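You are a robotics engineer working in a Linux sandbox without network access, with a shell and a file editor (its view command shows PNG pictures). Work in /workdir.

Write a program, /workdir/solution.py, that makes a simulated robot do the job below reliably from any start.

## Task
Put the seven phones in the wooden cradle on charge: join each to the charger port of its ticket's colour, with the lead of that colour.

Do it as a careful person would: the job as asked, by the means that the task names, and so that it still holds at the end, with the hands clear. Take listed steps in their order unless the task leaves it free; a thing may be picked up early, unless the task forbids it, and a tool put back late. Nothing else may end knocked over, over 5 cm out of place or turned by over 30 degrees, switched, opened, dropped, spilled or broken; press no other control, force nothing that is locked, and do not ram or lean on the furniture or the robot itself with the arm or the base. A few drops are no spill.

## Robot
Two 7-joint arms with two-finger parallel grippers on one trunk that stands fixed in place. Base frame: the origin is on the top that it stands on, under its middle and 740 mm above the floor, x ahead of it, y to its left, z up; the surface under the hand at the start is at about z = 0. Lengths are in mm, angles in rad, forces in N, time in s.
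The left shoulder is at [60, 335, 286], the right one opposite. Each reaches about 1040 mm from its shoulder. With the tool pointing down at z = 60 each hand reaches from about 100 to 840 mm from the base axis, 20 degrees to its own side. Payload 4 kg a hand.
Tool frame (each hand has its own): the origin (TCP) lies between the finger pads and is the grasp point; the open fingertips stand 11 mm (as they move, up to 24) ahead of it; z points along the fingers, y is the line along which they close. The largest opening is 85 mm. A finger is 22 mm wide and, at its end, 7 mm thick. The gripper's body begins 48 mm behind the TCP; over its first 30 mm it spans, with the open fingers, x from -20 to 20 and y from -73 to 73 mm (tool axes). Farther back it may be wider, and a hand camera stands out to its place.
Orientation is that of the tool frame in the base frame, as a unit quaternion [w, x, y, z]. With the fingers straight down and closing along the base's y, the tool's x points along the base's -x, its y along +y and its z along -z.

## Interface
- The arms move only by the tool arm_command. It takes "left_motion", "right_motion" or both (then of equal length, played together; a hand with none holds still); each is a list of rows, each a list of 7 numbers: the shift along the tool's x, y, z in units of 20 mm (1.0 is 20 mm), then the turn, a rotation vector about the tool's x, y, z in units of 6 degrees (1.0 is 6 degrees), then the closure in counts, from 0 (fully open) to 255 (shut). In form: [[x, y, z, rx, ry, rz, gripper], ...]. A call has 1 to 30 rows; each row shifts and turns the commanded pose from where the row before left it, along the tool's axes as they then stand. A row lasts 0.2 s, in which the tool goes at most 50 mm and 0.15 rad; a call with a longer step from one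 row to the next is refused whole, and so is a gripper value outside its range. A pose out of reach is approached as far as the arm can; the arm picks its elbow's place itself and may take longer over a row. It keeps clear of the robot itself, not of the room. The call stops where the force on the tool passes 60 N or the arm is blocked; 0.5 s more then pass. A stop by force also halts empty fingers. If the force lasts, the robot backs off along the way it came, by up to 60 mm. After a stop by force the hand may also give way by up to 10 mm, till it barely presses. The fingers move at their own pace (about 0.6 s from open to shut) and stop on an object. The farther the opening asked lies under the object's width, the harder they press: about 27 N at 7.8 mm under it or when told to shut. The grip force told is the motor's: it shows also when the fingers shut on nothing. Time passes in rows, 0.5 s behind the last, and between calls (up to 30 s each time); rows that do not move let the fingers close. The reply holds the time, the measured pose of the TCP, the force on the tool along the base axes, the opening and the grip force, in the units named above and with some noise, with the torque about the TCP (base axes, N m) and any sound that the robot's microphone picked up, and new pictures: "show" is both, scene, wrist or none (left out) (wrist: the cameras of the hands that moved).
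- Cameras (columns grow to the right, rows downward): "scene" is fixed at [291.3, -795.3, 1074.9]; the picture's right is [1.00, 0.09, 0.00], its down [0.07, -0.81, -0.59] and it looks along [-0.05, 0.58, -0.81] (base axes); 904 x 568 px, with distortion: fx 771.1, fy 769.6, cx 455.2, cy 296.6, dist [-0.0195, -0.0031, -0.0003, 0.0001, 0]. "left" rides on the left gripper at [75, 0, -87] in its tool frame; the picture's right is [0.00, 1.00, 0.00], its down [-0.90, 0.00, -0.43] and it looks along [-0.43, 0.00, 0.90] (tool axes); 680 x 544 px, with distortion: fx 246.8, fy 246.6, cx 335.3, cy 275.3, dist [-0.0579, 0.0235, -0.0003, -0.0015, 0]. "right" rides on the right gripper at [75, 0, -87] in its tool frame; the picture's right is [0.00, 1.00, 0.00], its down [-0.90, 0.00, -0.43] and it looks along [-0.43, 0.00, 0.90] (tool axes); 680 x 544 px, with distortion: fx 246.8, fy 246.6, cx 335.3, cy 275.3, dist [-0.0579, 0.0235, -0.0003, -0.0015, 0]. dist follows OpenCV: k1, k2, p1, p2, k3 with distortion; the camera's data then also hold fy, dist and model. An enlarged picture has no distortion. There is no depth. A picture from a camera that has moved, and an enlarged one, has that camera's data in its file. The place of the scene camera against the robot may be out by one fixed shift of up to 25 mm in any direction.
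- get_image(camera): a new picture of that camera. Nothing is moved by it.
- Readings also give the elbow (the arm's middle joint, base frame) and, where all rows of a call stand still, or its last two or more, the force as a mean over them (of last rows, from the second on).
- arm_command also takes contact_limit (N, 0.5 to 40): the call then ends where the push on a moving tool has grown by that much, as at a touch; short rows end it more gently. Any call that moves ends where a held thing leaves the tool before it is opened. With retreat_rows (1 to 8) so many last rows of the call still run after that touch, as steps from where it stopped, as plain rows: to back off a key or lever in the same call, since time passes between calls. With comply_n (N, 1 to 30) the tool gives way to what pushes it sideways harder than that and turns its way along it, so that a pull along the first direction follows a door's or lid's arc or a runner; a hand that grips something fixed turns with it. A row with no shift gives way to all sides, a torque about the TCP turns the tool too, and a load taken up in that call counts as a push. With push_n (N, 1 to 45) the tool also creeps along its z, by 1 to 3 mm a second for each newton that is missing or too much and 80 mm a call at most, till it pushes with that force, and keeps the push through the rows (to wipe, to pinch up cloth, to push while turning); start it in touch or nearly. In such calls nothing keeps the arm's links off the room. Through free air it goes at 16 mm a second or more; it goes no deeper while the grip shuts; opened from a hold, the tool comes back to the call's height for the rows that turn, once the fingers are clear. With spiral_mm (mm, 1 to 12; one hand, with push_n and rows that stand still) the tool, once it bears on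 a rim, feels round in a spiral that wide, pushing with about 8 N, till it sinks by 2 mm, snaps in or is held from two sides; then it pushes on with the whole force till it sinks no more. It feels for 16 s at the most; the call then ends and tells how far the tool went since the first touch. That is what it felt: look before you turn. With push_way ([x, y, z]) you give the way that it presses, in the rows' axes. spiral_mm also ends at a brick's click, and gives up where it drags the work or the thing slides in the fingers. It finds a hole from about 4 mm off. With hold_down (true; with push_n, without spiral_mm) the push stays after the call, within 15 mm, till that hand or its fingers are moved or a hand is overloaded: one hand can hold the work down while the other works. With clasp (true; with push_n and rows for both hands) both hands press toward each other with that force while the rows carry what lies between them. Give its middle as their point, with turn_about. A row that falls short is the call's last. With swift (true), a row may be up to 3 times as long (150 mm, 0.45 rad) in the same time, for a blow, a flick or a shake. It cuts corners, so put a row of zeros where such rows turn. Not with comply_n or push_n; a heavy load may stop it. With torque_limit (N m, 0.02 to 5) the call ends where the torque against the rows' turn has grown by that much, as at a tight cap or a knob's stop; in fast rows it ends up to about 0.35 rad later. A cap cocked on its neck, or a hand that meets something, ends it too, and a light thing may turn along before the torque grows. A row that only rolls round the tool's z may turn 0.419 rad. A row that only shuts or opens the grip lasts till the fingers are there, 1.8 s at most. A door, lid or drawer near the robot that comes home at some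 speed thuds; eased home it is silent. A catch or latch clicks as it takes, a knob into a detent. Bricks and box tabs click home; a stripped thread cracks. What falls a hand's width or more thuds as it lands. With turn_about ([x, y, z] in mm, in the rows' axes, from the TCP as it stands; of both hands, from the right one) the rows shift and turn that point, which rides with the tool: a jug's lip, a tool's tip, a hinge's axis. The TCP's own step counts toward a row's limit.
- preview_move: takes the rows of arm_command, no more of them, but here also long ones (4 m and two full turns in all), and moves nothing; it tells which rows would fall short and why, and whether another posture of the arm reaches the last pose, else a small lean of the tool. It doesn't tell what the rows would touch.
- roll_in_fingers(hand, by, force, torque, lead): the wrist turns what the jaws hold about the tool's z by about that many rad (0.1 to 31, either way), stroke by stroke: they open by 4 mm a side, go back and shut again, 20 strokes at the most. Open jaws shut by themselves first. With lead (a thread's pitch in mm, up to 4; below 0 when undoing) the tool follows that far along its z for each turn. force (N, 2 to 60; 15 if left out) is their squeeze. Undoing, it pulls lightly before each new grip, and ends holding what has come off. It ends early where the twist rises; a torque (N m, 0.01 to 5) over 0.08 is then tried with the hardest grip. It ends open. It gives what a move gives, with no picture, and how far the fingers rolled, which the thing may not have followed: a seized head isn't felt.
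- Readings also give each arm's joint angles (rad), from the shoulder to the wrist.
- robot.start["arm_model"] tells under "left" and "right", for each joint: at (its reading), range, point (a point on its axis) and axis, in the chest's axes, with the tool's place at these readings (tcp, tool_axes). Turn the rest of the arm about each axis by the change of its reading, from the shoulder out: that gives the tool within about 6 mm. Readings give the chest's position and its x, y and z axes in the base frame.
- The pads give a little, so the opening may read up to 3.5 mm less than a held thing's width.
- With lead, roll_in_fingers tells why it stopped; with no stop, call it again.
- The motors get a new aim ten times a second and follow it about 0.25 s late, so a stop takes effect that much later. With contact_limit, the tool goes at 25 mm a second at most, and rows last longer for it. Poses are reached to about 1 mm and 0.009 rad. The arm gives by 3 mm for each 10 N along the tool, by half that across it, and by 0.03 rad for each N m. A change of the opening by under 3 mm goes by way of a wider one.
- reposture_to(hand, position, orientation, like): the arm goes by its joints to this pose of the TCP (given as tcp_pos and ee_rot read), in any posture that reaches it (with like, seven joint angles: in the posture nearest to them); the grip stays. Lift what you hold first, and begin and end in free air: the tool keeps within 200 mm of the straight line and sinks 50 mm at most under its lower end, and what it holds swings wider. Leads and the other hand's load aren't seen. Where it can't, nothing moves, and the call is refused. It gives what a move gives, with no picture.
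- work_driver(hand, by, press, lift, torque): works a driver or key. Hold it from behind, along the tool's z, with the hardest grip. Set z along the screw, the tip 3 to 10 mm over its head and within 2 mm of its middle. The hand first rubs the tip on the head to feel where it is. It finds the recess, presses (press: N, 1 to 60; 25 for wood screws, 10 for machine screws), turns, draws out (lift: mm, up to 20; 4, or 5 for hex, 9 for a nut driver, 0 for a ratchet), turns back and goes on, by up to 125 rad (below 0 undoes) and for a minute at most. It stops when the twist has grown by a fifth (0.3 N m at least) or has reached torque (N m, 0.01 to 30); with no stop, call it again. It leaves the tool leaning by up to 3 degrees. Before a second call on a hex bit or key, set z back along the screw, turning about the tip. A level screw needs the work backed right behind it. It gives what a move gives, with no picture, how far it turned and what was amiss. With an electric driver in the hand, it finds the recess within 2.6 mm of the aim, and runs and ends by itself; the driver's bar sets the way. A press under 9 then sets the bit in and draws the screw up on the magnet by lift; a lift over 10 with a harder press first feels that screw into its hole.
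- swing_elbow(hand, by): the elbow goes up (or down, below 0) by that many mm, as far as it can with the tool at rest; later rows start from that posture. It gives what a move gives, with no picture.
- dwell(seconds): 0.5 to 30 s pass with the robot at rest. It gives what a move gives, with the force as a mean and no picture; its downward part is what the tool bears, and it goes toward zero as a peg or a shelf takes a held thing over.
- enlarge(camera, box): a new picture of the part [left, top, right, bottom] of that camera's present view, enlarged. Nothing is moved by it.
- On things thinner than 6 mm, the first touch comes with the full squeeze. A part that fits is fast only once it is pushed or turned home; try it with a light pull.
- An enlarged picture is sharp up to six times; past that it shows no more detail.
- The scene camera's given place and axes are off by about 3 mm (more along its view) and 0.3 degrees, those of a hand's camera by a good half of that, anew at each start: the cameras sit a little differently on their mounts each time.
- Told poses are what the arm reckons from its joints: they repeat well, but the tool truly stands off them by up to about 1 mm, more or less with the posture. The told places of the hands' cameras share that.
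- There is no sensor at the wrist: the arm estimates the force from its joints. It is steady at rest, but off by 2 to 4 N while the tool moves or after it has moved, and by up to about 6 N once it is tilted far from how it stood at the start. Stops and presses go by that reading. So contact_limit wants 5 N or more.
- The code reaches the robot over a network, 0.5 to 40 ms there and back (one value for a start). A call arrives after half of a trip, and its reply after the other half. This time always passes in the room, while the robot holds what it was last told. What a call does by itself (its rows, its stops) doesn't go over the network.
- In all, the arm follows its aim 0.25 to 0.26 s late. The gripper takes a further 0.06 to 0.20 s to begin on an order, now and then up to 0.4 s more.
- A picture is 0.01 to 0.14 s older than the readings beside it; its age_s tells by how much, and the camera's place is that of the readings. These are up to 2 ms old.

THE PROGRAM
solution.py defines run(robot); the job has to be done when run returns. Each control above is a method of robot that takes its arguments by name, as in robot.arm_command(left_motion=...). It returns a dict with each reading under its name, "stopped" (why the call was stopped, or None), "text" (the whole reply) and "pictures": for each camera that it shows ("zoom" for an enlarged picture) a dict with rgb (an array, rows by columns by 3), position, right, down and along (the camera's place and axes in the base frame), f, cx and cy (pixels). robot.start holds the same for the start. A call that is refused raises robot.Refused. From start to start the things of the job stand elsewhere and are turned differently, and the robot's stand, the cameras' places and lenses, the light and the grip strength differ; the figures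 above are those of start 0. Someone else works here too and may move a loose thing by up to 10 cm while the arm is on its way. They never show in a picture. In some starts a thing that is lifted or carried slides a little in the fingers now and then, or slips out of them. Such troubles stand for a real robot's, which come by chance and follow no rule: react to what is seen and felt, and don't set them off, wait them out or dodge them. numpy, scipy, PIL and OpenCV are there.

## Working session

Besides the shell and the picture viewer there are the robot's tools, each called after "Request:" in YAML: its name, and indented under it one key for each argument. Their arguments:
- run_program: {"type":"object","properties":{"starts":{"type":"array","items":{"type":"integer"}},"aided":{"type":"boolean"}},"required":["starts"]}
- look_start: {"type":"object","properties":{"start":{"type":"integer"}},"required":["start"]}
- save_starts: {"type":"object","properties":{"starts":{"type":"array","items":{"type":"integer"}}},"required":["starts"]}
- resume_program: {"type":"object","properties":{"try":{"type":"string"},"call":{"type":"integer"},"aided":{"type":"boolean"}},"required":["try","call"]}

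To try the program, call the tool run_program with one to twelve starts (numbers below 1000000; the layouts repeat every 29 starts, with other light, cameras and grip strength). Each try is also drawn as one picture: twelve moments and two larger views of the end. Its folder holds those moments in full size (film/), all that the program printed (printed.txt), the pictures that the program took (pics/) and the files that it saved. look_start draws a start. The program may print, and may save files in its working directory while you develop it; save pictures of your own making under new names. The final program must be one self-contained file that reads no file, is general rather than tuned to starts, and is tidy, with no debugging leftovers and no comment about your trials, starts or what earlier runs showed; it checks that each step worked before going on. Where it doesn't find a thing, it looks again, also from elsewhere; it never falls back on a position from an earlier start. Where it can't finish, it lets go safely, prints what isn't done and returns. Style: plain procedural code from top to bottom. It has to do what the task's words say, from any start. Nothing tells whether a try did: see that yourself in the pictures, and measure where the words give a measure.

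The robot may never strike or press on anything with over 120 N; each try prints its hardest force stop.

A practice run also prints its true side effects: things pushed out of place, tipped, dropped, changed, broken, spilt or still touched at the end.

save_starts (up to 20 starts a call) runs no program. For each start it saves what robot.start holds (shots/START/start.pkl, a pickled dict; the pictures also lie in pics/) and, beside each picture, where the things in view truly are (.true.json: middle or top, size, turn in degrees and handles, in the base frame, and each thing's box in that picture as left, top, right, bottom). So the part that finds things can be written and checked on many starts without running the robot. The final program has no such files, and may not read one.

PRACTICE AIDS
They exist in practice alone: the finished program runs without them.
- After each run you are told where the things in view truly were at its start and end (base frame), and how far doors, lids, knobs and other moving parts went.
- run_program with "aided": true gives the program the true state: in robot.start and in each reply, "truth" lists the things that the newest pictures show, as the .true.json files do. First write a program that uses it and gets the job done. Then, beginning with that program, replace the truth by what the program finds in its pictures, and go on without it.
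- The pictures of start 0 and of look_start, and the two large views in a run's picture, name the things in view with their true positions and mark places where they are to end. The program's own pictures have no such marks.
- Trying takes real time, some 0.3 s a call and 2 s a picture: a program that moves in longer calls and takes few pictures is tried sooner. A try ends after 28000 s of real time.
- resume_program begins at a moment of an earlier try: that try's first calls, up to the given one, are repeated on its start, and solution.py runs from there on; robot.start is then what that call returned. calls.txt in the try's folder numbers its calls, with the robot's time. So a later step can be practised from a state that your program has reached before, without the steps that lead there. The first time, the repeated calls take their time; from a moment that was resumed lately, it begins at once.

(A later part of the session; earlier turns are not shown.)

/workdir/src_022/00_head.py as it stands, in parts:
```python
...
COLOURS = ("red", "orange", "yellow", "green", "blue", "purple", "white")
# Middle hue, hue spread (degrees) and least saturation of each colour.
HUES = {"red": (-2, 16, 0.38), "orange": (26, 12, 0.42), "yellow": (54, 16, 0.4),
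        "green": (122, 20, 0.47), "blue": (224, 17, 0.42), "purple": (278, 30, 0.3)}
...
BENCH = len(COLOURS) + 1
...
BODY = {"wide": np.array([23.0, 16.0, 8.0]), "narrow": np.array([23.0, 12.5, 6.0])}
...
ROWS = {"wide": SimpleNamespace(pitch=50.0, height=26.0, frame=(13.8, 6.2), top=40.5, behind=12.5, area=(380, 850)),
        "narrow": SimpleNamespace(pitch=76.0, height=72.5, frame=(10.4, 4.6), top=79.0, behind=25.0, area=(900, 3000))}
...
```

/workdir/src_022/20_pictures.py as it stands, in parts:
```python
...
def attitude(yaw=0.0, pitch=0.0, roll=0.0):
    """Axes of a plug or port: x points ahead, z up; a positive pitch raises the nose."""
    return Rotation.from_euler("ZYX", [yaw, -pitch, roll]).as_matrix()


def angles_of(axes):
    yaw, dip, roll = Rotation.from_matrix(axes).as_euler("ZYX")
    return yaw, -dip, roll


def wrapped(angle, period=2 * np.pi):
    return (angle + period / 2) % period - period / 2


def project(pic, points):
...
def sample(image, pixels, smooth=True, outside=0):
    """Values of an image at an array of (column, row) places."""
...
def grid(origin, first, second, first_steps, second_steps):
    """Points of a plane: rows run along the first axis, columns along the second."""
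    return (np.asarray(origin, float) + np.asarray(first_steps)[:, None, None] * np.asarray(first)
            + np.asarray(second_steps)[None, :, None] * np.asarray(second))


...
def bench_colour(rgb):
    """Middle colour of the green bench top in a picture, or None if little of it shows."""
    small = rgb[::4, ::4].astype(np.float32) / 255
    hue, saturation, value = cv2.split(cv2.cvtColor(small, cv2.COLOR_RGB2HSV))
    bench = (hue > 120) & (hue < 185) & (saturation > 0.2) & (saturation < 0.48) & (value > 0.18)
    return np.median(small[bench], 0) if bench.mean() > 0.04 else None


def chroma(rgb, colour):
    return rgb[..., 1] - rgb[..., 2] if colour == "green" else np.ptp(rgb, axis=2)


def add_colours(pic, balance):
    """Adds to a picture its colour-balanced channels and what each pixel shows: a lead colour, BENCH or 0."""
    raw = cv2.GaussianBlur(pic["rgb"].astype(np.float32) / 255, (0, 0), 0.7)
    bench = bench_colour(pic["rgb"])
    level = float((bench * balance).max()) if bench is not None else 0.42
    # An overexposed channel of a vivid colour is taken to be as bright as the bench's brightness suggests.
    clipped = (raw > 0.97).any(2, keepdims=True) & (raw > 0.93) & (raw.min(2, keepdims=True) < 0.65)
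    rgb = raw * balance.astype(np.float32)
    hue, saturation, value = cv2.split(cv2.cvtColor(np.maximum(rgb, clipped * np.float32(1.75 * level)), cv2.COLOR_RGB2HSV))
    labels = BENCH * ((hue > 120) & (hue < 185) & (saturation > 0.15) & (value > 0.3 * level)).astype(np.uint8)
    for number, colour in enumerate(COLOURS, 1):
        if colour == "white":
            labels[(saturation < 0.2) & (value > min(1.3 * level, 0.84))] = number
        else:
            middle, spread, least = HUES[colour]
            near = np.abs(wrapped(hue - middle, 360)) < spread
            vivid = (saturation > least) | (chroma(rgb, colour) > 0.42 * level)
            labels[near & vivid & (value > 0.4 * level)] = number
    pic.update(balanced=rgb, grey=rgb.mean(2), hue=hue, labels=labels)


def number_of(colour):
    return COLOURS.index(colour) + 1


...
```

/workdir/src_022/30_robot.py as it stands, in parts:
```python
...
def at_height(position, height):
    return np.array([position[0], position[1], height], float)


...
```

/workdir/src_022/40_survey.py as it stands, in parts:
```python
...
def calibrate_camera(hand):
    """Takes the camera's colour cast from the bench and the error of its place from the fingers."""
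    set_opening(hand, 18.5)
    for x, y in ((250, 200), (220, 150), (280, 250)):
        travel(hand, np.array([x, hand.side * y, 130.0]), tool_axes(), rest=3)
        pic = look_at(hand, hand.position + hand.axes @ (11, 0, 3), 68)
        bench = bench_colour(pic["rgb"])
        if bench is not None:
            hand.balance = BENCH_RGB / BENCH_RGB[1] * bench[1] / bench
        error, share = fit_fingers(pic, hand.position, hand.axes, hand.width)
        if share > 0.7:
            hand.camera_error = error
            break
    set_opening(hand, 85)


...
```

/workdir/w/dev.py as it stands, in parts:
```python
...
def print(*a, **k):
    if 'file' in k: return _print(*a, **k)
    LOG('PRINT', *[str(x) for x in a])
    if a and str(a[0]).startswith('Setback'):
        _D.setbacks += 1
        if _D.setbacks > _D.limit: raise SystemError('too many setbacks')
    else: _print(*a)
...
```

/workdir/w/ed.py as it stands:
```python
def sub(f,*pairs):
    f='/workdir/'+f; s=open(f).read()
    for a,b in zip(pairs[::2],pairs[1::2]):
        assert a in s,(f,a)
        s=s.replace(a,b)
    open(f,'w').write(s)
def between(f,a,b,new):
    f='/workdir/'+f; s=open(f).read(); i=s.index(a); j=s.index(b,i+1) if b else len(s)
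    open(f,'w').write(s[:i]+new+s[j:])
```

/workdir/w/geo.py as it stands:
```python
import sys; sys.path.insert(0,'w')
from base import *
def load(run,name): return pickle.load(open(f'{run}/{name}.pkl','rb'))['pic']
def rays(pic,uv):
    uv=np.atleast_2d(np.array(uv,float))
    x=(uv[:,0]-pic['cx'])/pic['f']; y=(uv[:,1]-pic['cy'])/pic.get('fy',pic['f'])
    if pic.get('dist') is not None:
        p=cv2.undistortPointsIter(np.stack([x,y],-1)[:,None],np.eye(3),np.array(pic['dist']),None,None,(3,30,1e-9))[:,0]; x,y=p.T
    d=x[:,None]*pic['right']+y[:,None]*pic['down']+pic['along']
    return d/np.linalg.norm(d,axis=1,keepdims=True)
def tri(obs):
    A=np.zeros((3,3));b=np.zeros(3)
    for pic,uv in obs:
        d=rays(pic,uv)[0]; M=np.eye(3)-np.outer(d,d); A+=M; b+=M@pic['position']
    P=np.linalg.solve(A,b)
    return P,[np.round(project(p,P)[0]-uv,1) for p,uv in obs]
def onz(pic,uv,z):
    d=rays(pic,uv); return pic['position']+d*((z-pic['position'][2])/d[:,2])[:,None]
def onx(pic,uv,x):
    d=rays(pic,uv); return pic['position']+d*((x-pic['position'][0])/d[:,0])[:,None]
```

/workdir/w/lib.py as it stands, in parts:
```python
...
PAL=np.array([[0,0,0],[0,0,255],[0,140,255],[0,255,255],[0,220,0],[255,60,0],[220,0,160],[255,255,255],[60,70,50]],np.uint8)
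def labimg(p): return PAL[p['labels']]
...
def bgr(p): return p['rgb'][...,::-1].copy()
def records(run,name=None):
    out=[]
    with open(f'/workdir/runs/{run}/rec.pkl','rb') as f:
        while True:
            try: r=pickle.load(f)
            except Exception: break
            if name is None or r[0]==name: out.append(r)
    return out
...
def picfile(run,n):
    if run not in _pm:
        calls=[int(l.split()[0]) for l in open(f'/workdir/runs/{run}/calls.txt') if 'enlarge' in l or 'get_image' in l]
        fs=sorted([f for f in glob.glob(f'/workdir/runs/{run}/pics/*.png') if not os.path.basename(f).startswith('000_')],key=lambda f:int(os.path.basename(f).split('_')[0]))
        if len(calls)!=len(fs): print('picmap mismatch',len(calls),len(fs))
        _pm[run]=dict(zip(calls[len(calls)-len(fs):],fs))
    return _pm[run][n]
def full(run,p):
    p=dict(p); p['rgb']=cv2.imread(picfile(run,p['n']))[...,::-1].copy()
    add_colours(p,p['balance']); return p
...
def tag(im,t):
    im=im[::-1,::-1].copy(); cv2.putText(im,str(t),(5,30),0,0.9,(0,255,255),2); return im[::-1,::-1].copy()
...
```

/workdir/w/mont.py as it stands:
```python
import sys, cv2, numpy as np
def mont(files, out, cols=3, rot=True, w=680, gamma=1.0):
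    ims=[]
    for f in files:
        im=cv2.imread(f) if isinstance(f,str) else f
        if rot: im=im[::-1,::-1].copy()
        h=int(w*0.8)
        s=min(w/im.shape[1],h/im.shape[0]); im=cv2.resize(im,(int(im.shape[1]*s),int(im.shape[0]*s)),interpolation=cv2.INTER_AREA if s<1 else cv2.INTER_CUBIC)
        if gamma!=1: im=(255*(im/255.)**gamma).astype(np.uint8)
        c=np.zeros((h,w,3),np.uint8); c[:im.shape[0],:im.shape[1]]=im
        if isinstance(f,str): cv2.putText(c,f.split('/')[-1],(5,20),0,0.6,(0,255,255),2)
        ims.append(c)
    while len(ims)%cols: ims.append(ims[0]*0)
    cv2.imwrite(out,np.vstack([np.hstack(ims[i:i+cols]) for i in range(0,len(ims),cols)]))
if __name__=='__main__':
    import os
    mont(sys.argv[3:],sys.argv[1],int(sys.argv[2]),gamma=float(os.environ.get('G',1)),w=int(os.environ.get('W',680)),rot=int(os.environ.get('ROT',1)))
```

View /workdir/w/m.png

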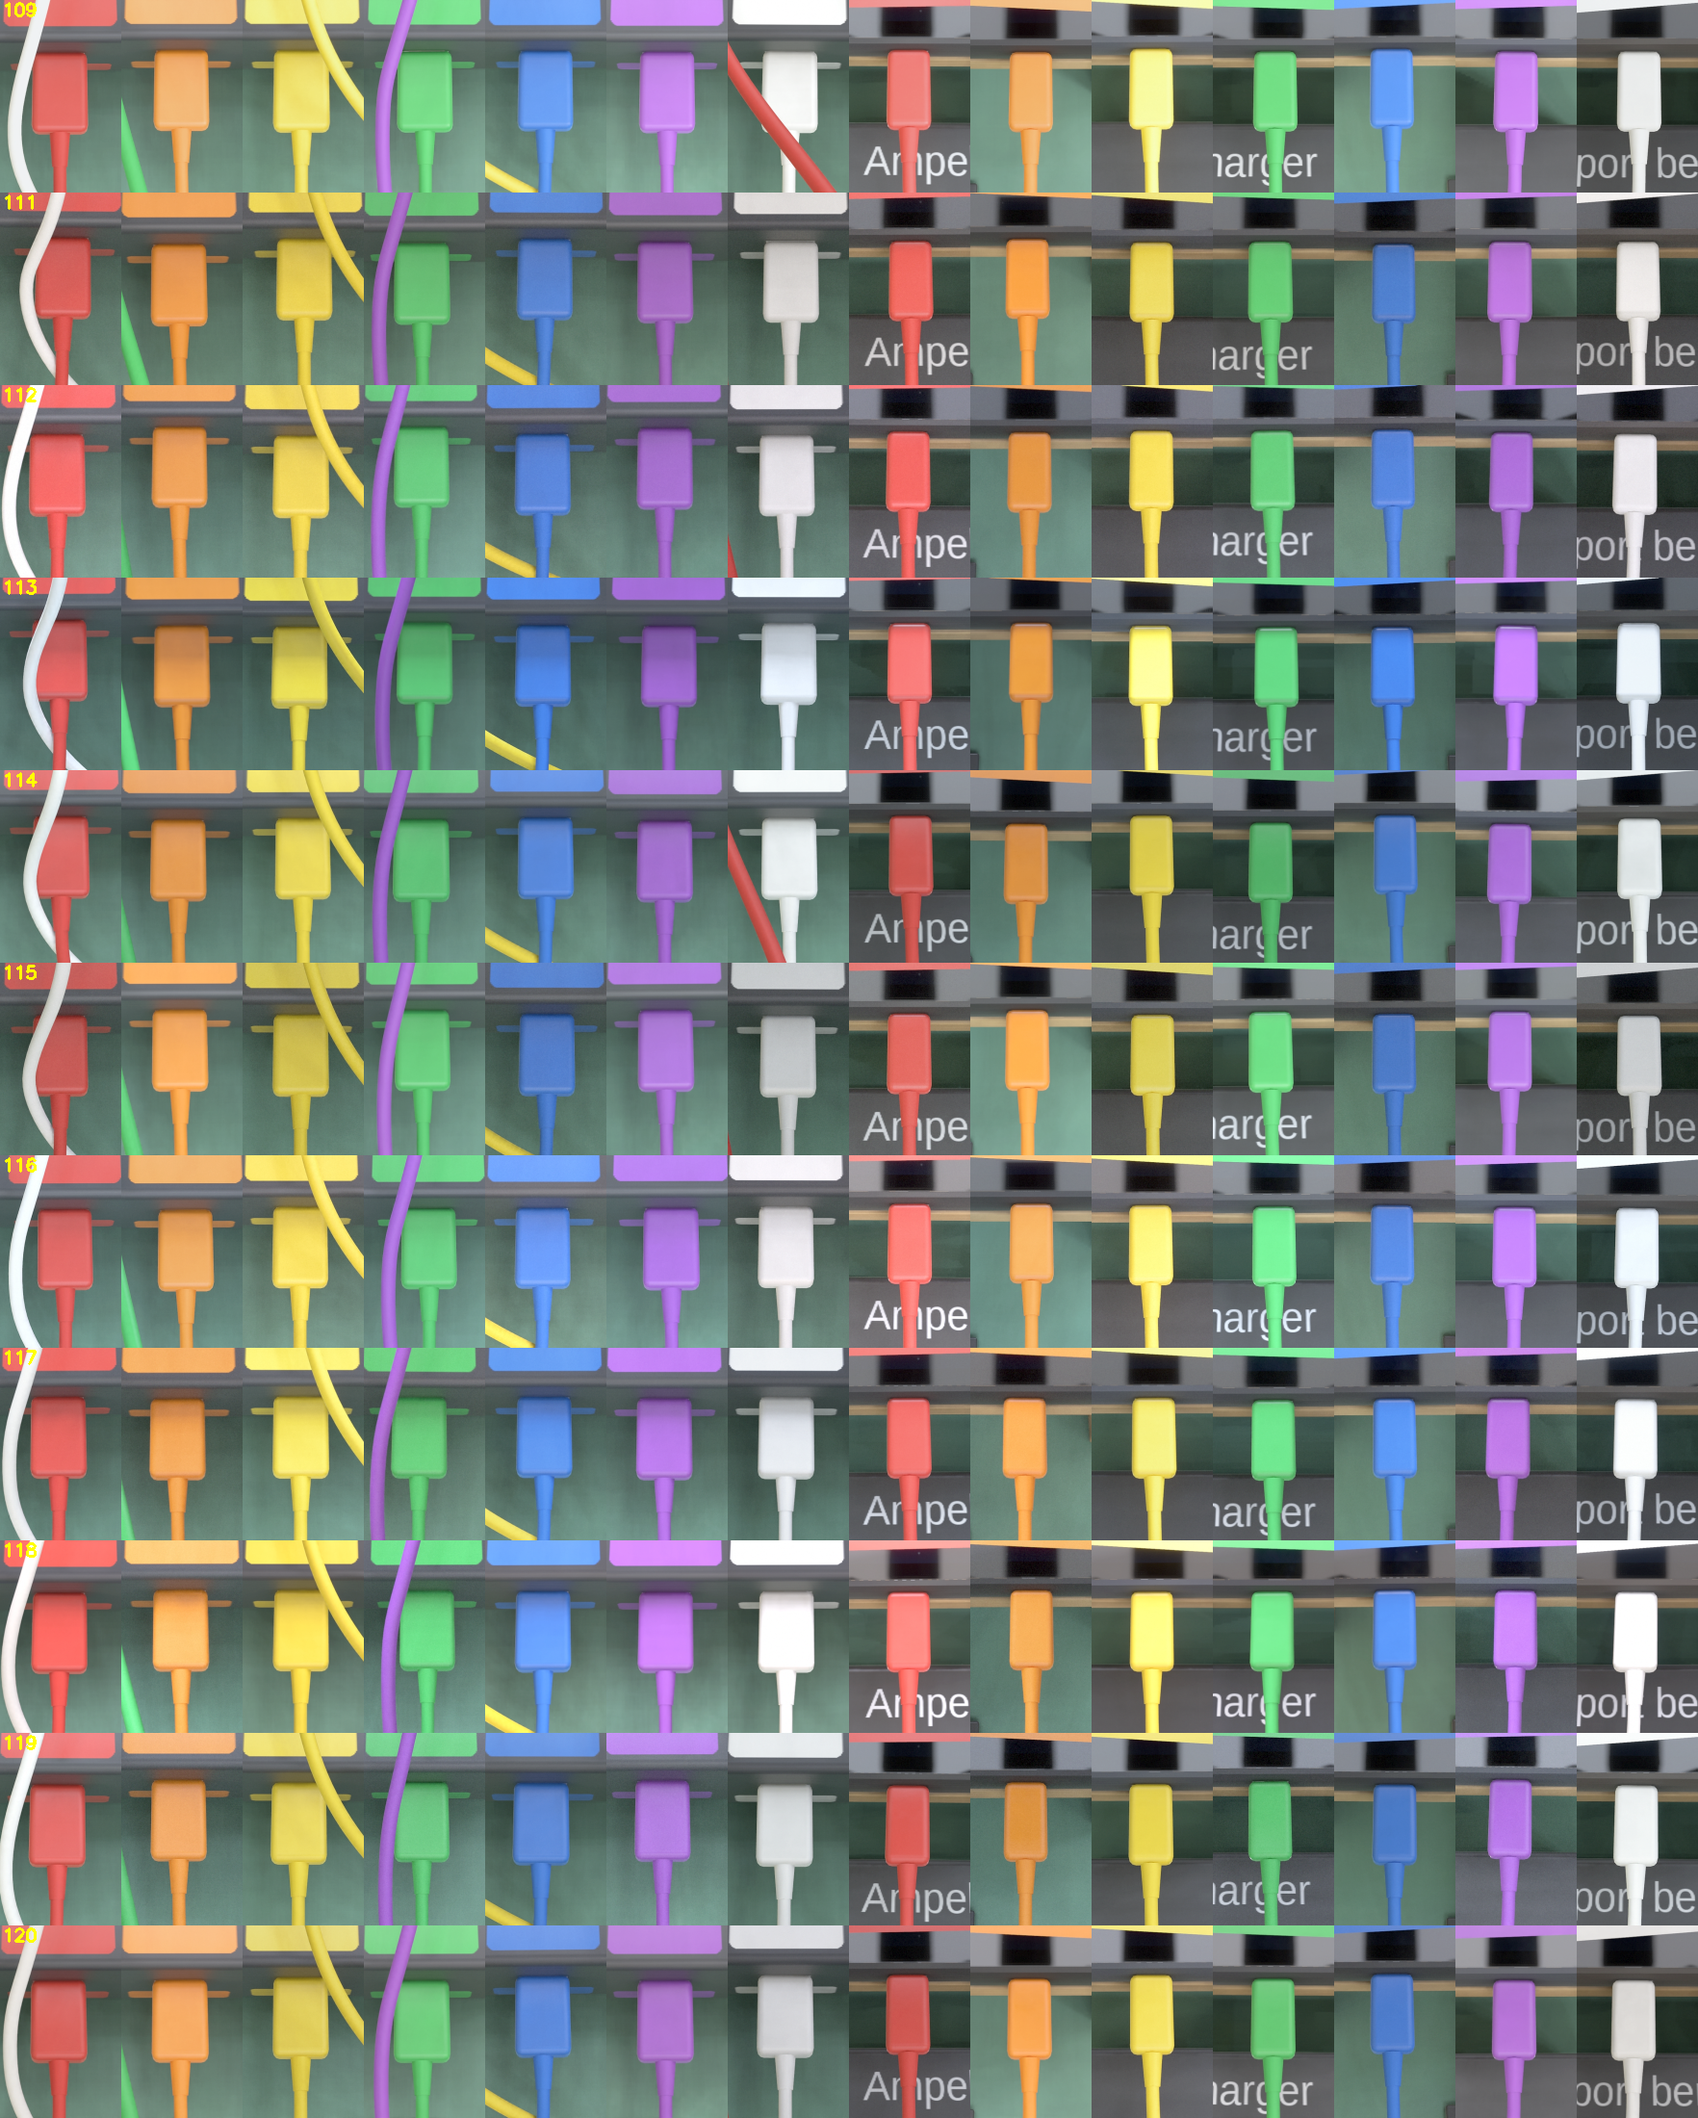

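```bash
cd /workdir/w && cat > vl.py <<'E'
from lib import *
# usage: vl.py cols run:call,...  picture and its labels side by side
cols=int(sys.argv[1]); L=[]
for a in sys.argv[2:]:
    run,ns=a.split(':'); run=run.replace('s','_start'); R=records(run,'pic')
    for n in map(int,ns.split(',')):
        p=full(run,[r for r in R if r[1]<=n][-1][4]); L+=[tag(bgr(p),f'{run[9:]} {p["n"]}'),labimg(p)]
        print(run,p['n'],'balance',p['balance'],'bench',bench_colour(p['rgb']))
mont(L,'/workdir/w/m.png',cols,w=1800//cols)
E
head -30 ../runs/025_start110/log.txt | cut -c1-200; python3 vl.py 4 025s110:4,8,10,12,135,141,153,301
```

```text
#4 t20  fit_fingers  = ([ 2.9   0.34 -2.97], 0.94)
#6 t22  fit_fingers  = ([ 0.56 -1.7  -1.45], 0.88)
#22 t44  PRINT Setback: the charger's labels or the phones' tickets were not found
#26 t53  fit_fingers  = ([-0.28 -0.43  0.57], 0.93)
#28 t55  fit_fingers  = ([ 0.25 -0.33 -0.08], 0.93)
#40 t69    fit_row  = ([399.27  28.51  25.48], A(3, 3), 0.47)
#44 t72    fit_row  = ([468.9   28.39  73.42], A(3, 3), 0.69)
#44 t72  find_ports  = {14}
#44 t72  >work_on yellow
#51 t86    map_bench
#51 t86    lead_in_the_way  = red
#51 t86    free_strip  = 235.63
#51 t86    guesses_on  = (<red wide [373.27 208.51   3.  ] ypr[ 0. -0.  0.] score=1.00>, <red narrow [375.27 167.51   3.  ] ypr[ 0. -0.  0.] score=1.00>)
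#57 t92    plugs_in_views  = (<red narrow [374.12 168.36   7.09] ypr[2.6 1.  0.4] score=0.78>, <red wide [372.5  208.27   7.75] ypr[2.5 0.  2. ] score=0.75>)
#57 t92    plan_grip  = <position=[367.5  208.05  26.95] ypr[-2.5 -0.   0. ] opening=23.26 held=<red wide width=16.00 ready=True [-5.   0.  19.2] ypr[ 0.  0. -0.]> room=2.50 score=7.20>
#59 t97      move left [368.3 207.6  26.8] F [-0.8  0.8  1.4] w 23.60 
#60 t98    picked w 16.00
#61 t99    >lay_aside left 235.63
#71 t130      move left [603.6 504.9  26.8] F [-1.3  1.9  1.7] w 16.00 
#73 t133    lay_aside  = None
#73 t133  work_on  = None
#73 t133  >work_on yellow
#79 t141    map_bench
#79 t141    lead_in_the_way  = blue
#79 t141    free_strip  = 140.64
#79 t141    guesses_on  = (<blue wide [337.27 127.51   3.  ] ypr[-12.  -0.   0.] score=0.99>, <blue narrow [330.27  87.51   3.  ] ypr[-12.  -0.   0.] score=0.97>)
#85 t147    plugs_in_views  = (<blue wide [337.24 128.74   7.48] ypr[-10.4  -2.    1.7] score=0.81>, <blue narrow [329.94  89.37   6.64] ypr[-10.8  -0.6  -1.2] score=0.71>)
#85 t147    plan_grip  = <position=[332.33 129.64  26.68] ypr[10.4 -0.   0. ] opening=23.23 held=<blue wide width=16.00 ready=True [-5.  -0.  19.2] ypr[ 0. -2.  0.]> room=2.50 score=7.20>
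#87 t152      move left [332.8 129.4  26.8] F [0.5 2.7 0.7] w 23.10 
#88 t153    picked w 16.00
025_start110 4 balance [1. 1. 1.] bench [0.51 0.7  0.62]
025_start110 8 balance [0.94 1.   0.95] bench [0.38 0.56 0.47]
025_start110 10 balance [0.94 1.   0.95] bench [0.47 0.68 0.59]
025_start110 12 balance [0.94 1.   0.95] bench [0.31 0.47 0.39]
025_start110 135 balance [0.95 1.   0.95] bench [0.55 0.78 0.69]
025_start110 141 balance [0.95 1.   0.95] bench [0.45 0.64 0.56]
025_start110 153 balance [0.95 1.   0.95] bench [0.5  0.71 0.62]
025_start110 301 balance [0.95 1.   0.95] bench [0.31 0.46 0.38]
```

View /workdir/w/m.png

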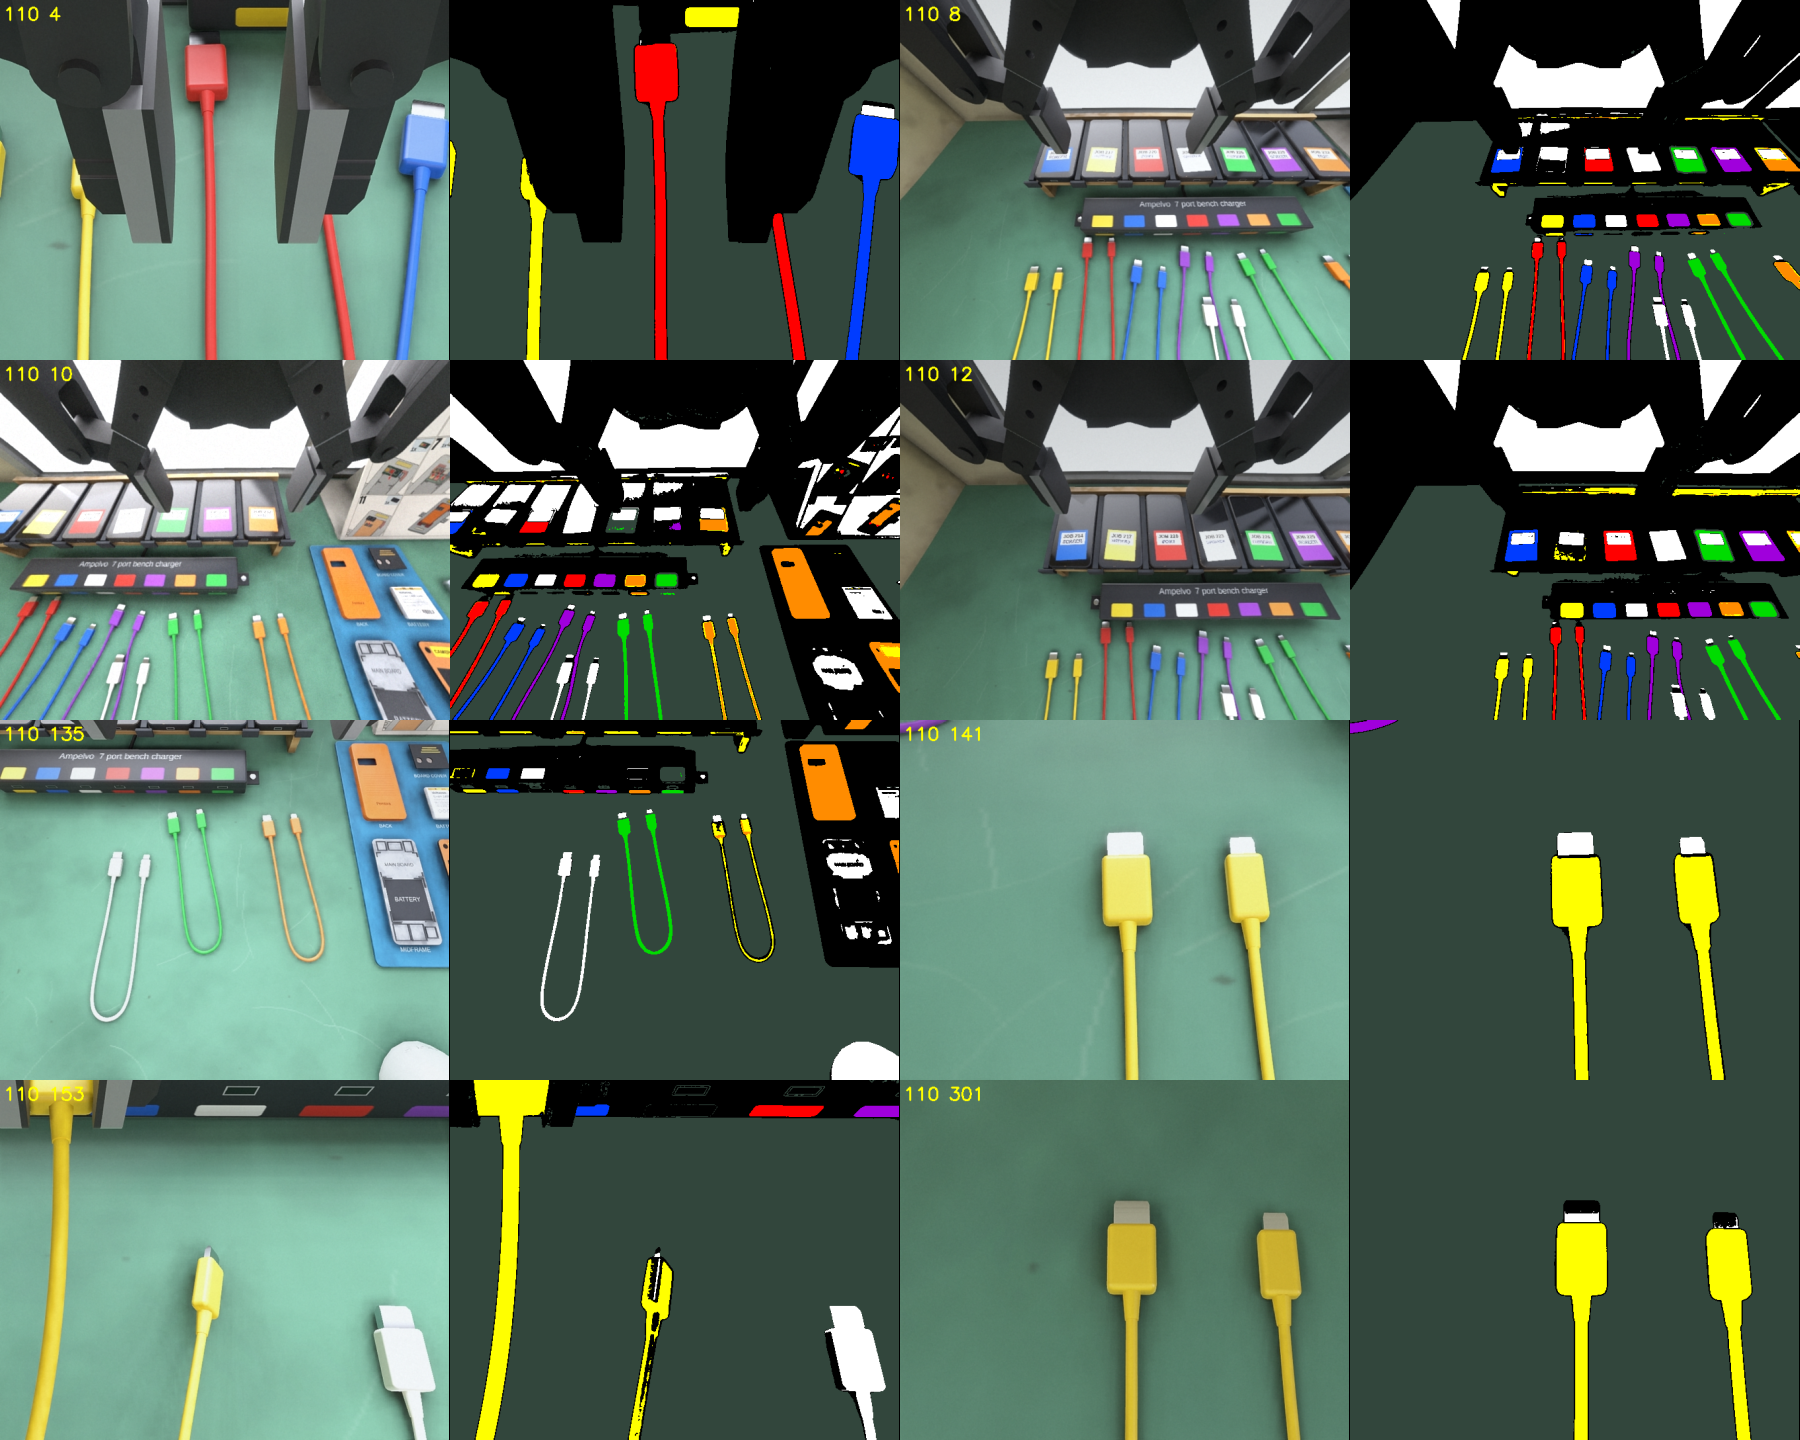

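```bash
cd /workdir/w && cat > c_collect.py <<'E'
from lib import *
out=[]
for run in sorted(os.path.basename(r) for p in ('019','022','025') for r in glob.glob(f'/workdir/runs/{p}_start*')):
    R=records(run); pics=[r[4] for r in R if r[0]=='pic']
    cache={}
    def raw(p):
        if p['n'] not in cache:
            rgb=cv2.imread(picfile(run,p['n']))[...,::-1].copy(); b=bench_colour(rgb)
            cache.clear(); cache[p['n']]=cv2.GaussianBlur(rgb.astype(np.float32)/255,(0,0),0.7),(b if b is not None else np.full(3,np.nan))
        return cache[p['n']]
    def add(p,pts,colour,src):
        im,b=raw(p); px=project(p,pts); h,w=im.shape[:2]
        ok=(px[:,0]>3)&(px[:,0]<w-4)&(px[:,1]>3)&(px[:,1]<h-4)
        if ok.all(): out.append(dict(run=run,n=p['n'],colour=colour,src=src,rgb=sample(im,px),bench=b,balance=p['balance']))
    ports=[r for r in R if r[0]=='find_ports']
    if not ports: continue
    n_ports=ports[-1][2]; ports=ports[-1][4]
    for p in pics:
        if p['n']<n_ports and p.get('dist') is not None and p['n']<=10:
            for (c,k),port in ports.items():
                row=ROWS[k]; m=at_height(port.centre,row.top)+(row.behind if k=='wide' else 13)*X
                add(p,grid(m,X,Y,np.linspace(-3,3,3),np.linspace(-8,8,5)).reshape(-1,3),c,'mark_'+k)
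    lastmap=-99
    for name,n0,n1,a,r in R:
        if name=='map_bench': lastmap=n1
        if name=='plugs_in_views':
            good=[q for q in r if q.score>0.5 and q.centre[2]<8]
            close=[p for p in pics if p['n']<=n1][-3:]; far=[p for p in pics if p['n']<=lastmap][-3:] if n1-lastmap<9 else []
            for src,ps in (('close',close),('map',far)):
                for p in ps:
                    for q in good:
                        L,W,H=BODY[q.kind]; m=4 if src=='map' else 2
                        add(p,q.centre+grid((0,0,H/2),X,Y,np.linspace(m-L/2,L/2-m,5),np.linspace(m-W/2,W/2-m,3)).reshape(-1,3)@q.axes.T,q.colour,src)
    print(run,len(out),flush=True)
pickle.dump(out,open('/workdir/w/colours.pkl','wb'))
E
python3 c_collect.py | tail -1; python3 -c "import matplotlib; print(matplotlib.__version__)"
```

```text
025_start120 3905Traceback (most recent call last):
  File "<string>", line 1, in <module>
    import matplotlib; print(matplotlib.__version__)
    ^^^^^^^^^^^^^^^^^
ModuleNotFoundError: No module named 'matplotlib'
```

```bash
cd /workdir/w && cat > c_plot.py <<'E'
from lib import *
D=pickle.load(open('colours.pkl','rb'))
def panel(xs,ys,cs,xr,yr,title,W=900,H=430):
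    im=np.full((H,W,3),40,np.uint8)
    P=lambda x,y:(int((x-xr[0])/(xr[1]-xr[0])*(W-1)),int(H-1-(y-yr[0])/(yr[1]-yr[0])*(H-1)))
    for x in np.arange(np.ceil(xr[0]/20)*20,xr[1],20): cv2.line(im,P(x,yr[0]),P(x,yr[1]),(80,80,80)); cv2.putText(im,'%d'%x,(P(x,0)[0]+2,H-4),0,0.4,(255,255,255))
    for y in np.arange(0,yr[1],0.1):
        if y>=yr[0]: cv2.line(im,P(xr[0],y),P(xr[1],y),(80,80,80)); cv2.putText(im,'%.1f'%y,(2,P(0,y)[1]-2),0,0.4,(255,255,255))
    for x,y,c in zip(xs,ys,cs): cv2.circle(im,P(x,y),2,[int(v) for v in PAL[number_of(c)]] if c!='bench' else (160,160,90),-1)
    cv2.putText(im,title,(40,18),0,0.6,(255,255,255),1); return im
rows=[]
for srcs in (('close','map'),('mark_wide','mark_narrow')):
    S=[d for d in D if d['src'] in srcs]
    raw=np.array([np.median(d['rgb'],0) for d in S]+[d['bench'] for d in S[::5]]); bal=np.array([d['balance'] for d in S+S[::5]]); cs=[d['colour'] for d in S]+['bench']*len(S[::5])
    ok=np.isfinite(raw).all(1); raw,bal,cs=raw[ok],bal[ok],[c for c,o in zip(cs,ok) if o]
    h,s,v=cv2.cvtColor((raw*bal).astype(np.float32)[None],cv2.COLOR_RGB2HSV)[0].T; h=(h+40)%360-40
    rows.append(np.hstack([panel(h,s,cs,(-40,320),(0,1),srcs[0]+' hue/sat'),panel(h,raw.max(1),cs,(-20,80),(0.3,1.02),'hue/raw max')]))
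cv2.imwrite('m.png',np.vstack(rows))
E
python3 c_plot.py
```

```text
(no output)
```

View /workdir/w/m.png

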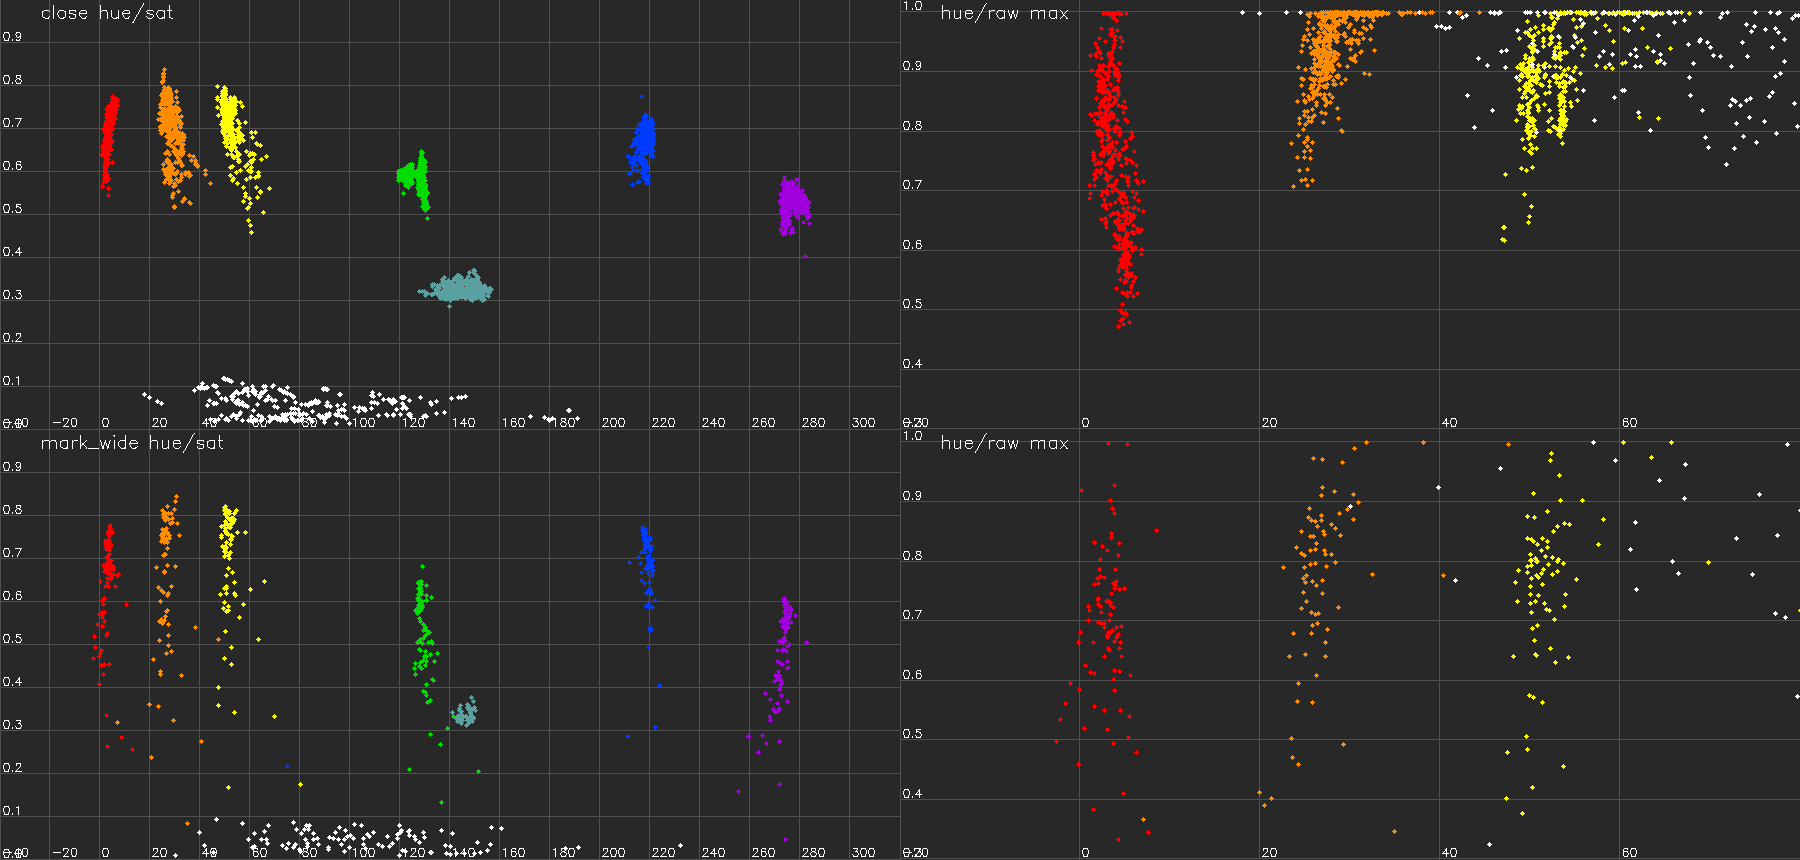

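```bash
cd /workdir/w && cp -r ../src ../src_025 && python3 - <<'E'
from ed import *
sub('w/c_collect.py',"rgb=sample(im,px),","px=px,rgb=sample(im,px),",
"""q.colour,src)
""","""q.colour,src)
                        add(p,at_height(q.centre,2)+grid((0,0,0),X,Y,np.linspace(-40,-20,5),np.linspace(-1.5,1.5,3)).reshape(-1,3)@attitude(angles_of(q.axes)[0]).T,q.colour,src+'_cable')
""")
sub('src/00_head.py','"orange": (26, 12, 0.42), "yellow": (54, 16, 0.4)','"orange": (28, 14, 0.42), "yellow": (57, 15, 0.4)')
between('src/20_pictures.py','def add_colours','def number_of','''def with_glare(vivid, pale):
    """A mask of vivid pixels, together with the pale patches of which they make up a fair share."""
    _, parts = cv2.connectedComponents(np.uint8(pale | vivid))
    shares = np.bincount(parts.ravel(), vivid.ravel()) / np.maximum(np.bincount(parts.ravel()), 1)
    return vivid | (shares > 0.12)[parts]


def add_colours(pic, balance):
    """Adds to a picture its colour-balanced channels and what each pixel shows: a lead colour, BENCH or 0."""
    raw = cv2.GaussianBlur(pic["rgb"].astype(np.float32) / 255, (0, 0), 0.7)
    bench = bench_colour(pic["rgb"])
    level = float((bench * balance).max()) if bench is not None else 0.42
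    rgb = raw * balance.astype(np.float32)
    # An overexposed channel of a vivid colour is taken to be as bright as the bench's brightness suggests.
    clipped = np.clip((raw - 0.9) / 0.08, 0, 1) * (raw.min(2, keepdims=True) < 0.7)
    restored = rgb + clipped * np.maximum(np.float32(1.65 * level) - rgb, 0)
    hue, saturation, value = cv2.split(cv2.cvtColor(restored, cv2.COLOR_RGB2HSV))
    labels = BENCH * ((hue > 120) & (hue < 185) & (saturation > 0.15) & (value > 0.3 * level)).astype(np.uint8)
    labels[(saturation < 0.2) & (value > min(1.3 * level, 0.84))] = number_of("white")
    for colour, (middle, spread, least) in HUES.items():
        near = (np.abs(wrapped(hue - middle, 360)) < spread) & (value > 0.4 * level)
        mask = near & ((saturation > least) | (chroma(rgb, colour) > 0.42 * level))
        if colour != "green":
            mask = with_glare(mask, near & (saturation > 0.17) & (value > level))
        if colour in ("orange", "yellow"):
            # The blurred rims of redder leads have these hues too.
            mask = cv2.morphologyEx(np.uint8(mask), cv2.MORPH_OPEN, cv2.getStructuringElement(cv2.MORPH_CROSS, (3, 3))) > 0
        labels[mask] = number_of(colour)
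    pic.update(balanced=rgb, grey=rgb.mean(2), hue=hue, saturation=saturation, labels=labels)


''')
sub('src/40_survey.py','            hand.camera_error = error\n','            hand.camera_error = hand.camera_error + error\n')
E
cat > c_eval.py <<'E'
from lib import *
import collections
old={}
for f in sorted(glob.glob('/workdir/src_025/*.py'))[:2]: exec(open(f).read(),old)
D=pickle.load(open('colours.pkl','rb'))
G=collections.defaultdict(list)
for d in D: G[d['run'],d['n']].append(d)
res=[]
keys=[k for i,k in enumerate(G) if np.nanmax(np.append(G[k][0]['bench'],0))>0.6 or i%4==0 or G[k][0]['src'].startswith('mark')]
print(len(G),len(keys))
for run,n in keys:
    ds=G[run,n]; rgb=cv2.imread(picfile(run,n))[...,::-1].copy(); a,b=dict(rgb=rgb),dict(rgb=rgb)
    old['add_colours'](a,ds[0]['balance']); add_colours(b,ds[0]['balance'])
    for d in ds:
        s=[sample(p['labels'],d['px'],smooth=False)==number_of(d['colour']) for p in (a,b)]
        if 'cable' in d['src']: s=[x.reshape(5,3).any(1) for x in s]
        res.append((run,n,d['src'],d['colour'],s[0].mean(),s[1].mean()))
pickle.dump(res,open('c_res.pkl','wb'))
for src in sorted({r[2] for r in res}):
    print('%-12s'%src,*['%s %d: %d>%d '%(c[:3],len(x),(x[:,0]<0.7).sum(),(x[:,1]<0.7).sum()) for c in COLOURS if len(x:=np.array([r[4:] for r in res if r[2]==src and r[3]==c]))])
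print('worse',[(r[0][1:3]+'s'+r[0][9:],)+r[1:4] for r in res if r[5]<0.7<=r[4]][:30])
print('bad',[(r[0][1:3]+'s'+r[0][9:],)+r[1:4] for r in res if r[5]<0.7 and r[2] in('close','map')][:40])
E
python3 c_collect.py | tail -1; time python3 c_eval.py
```

```text
025_start120 7104
2101 1037
close        red 145: 0>0  ora 201: 0>0  yel 105: 0>0  gre 169: 0>0  blu 132: 0>0  pur 156: 0>0  whi 100: 0>0 
close_cable  red 142: 0>0  ora 178: 0>0  yel 100: 0>0  gre 168: 0>0  blu 127: 1>1  pur 156: 0>0  whi 100: 0>0 
map          red 69: 0>0  ora 83: 0>0  yel 36: 0>0  gre 72: 0>0  blu 97: 0>0  pur 99: 2>2  whi 60: 0>0 
map_cable    red 67: 0>0  ora 83: 3>0  yel 46: 0>0  gre 75: 0>0  blu 97: 1>1  pur 99: 5>5  whi 60: 2>2 
mark_narrow  red 50: 42>38  ora 37: 34>32  yel 46: 30>29  gre 50: 49>49  blu 33: 20>19  pur 45: 39>35  whi 50: 44>44 
mark_wide    red 50: 0>0  ora 48: 0>0  yel 44: 0>0  gre 44: 0>0  blu 48: 0>0  pur 50: 0>0  whi 50: 0>0 
worse []
bad [('19s78', 356, 'map', 'purple'), ('19s78', 356, 'map', 'purple')]
real	7m27.377s
user	7m23.814s
sys	0m4.539s
```

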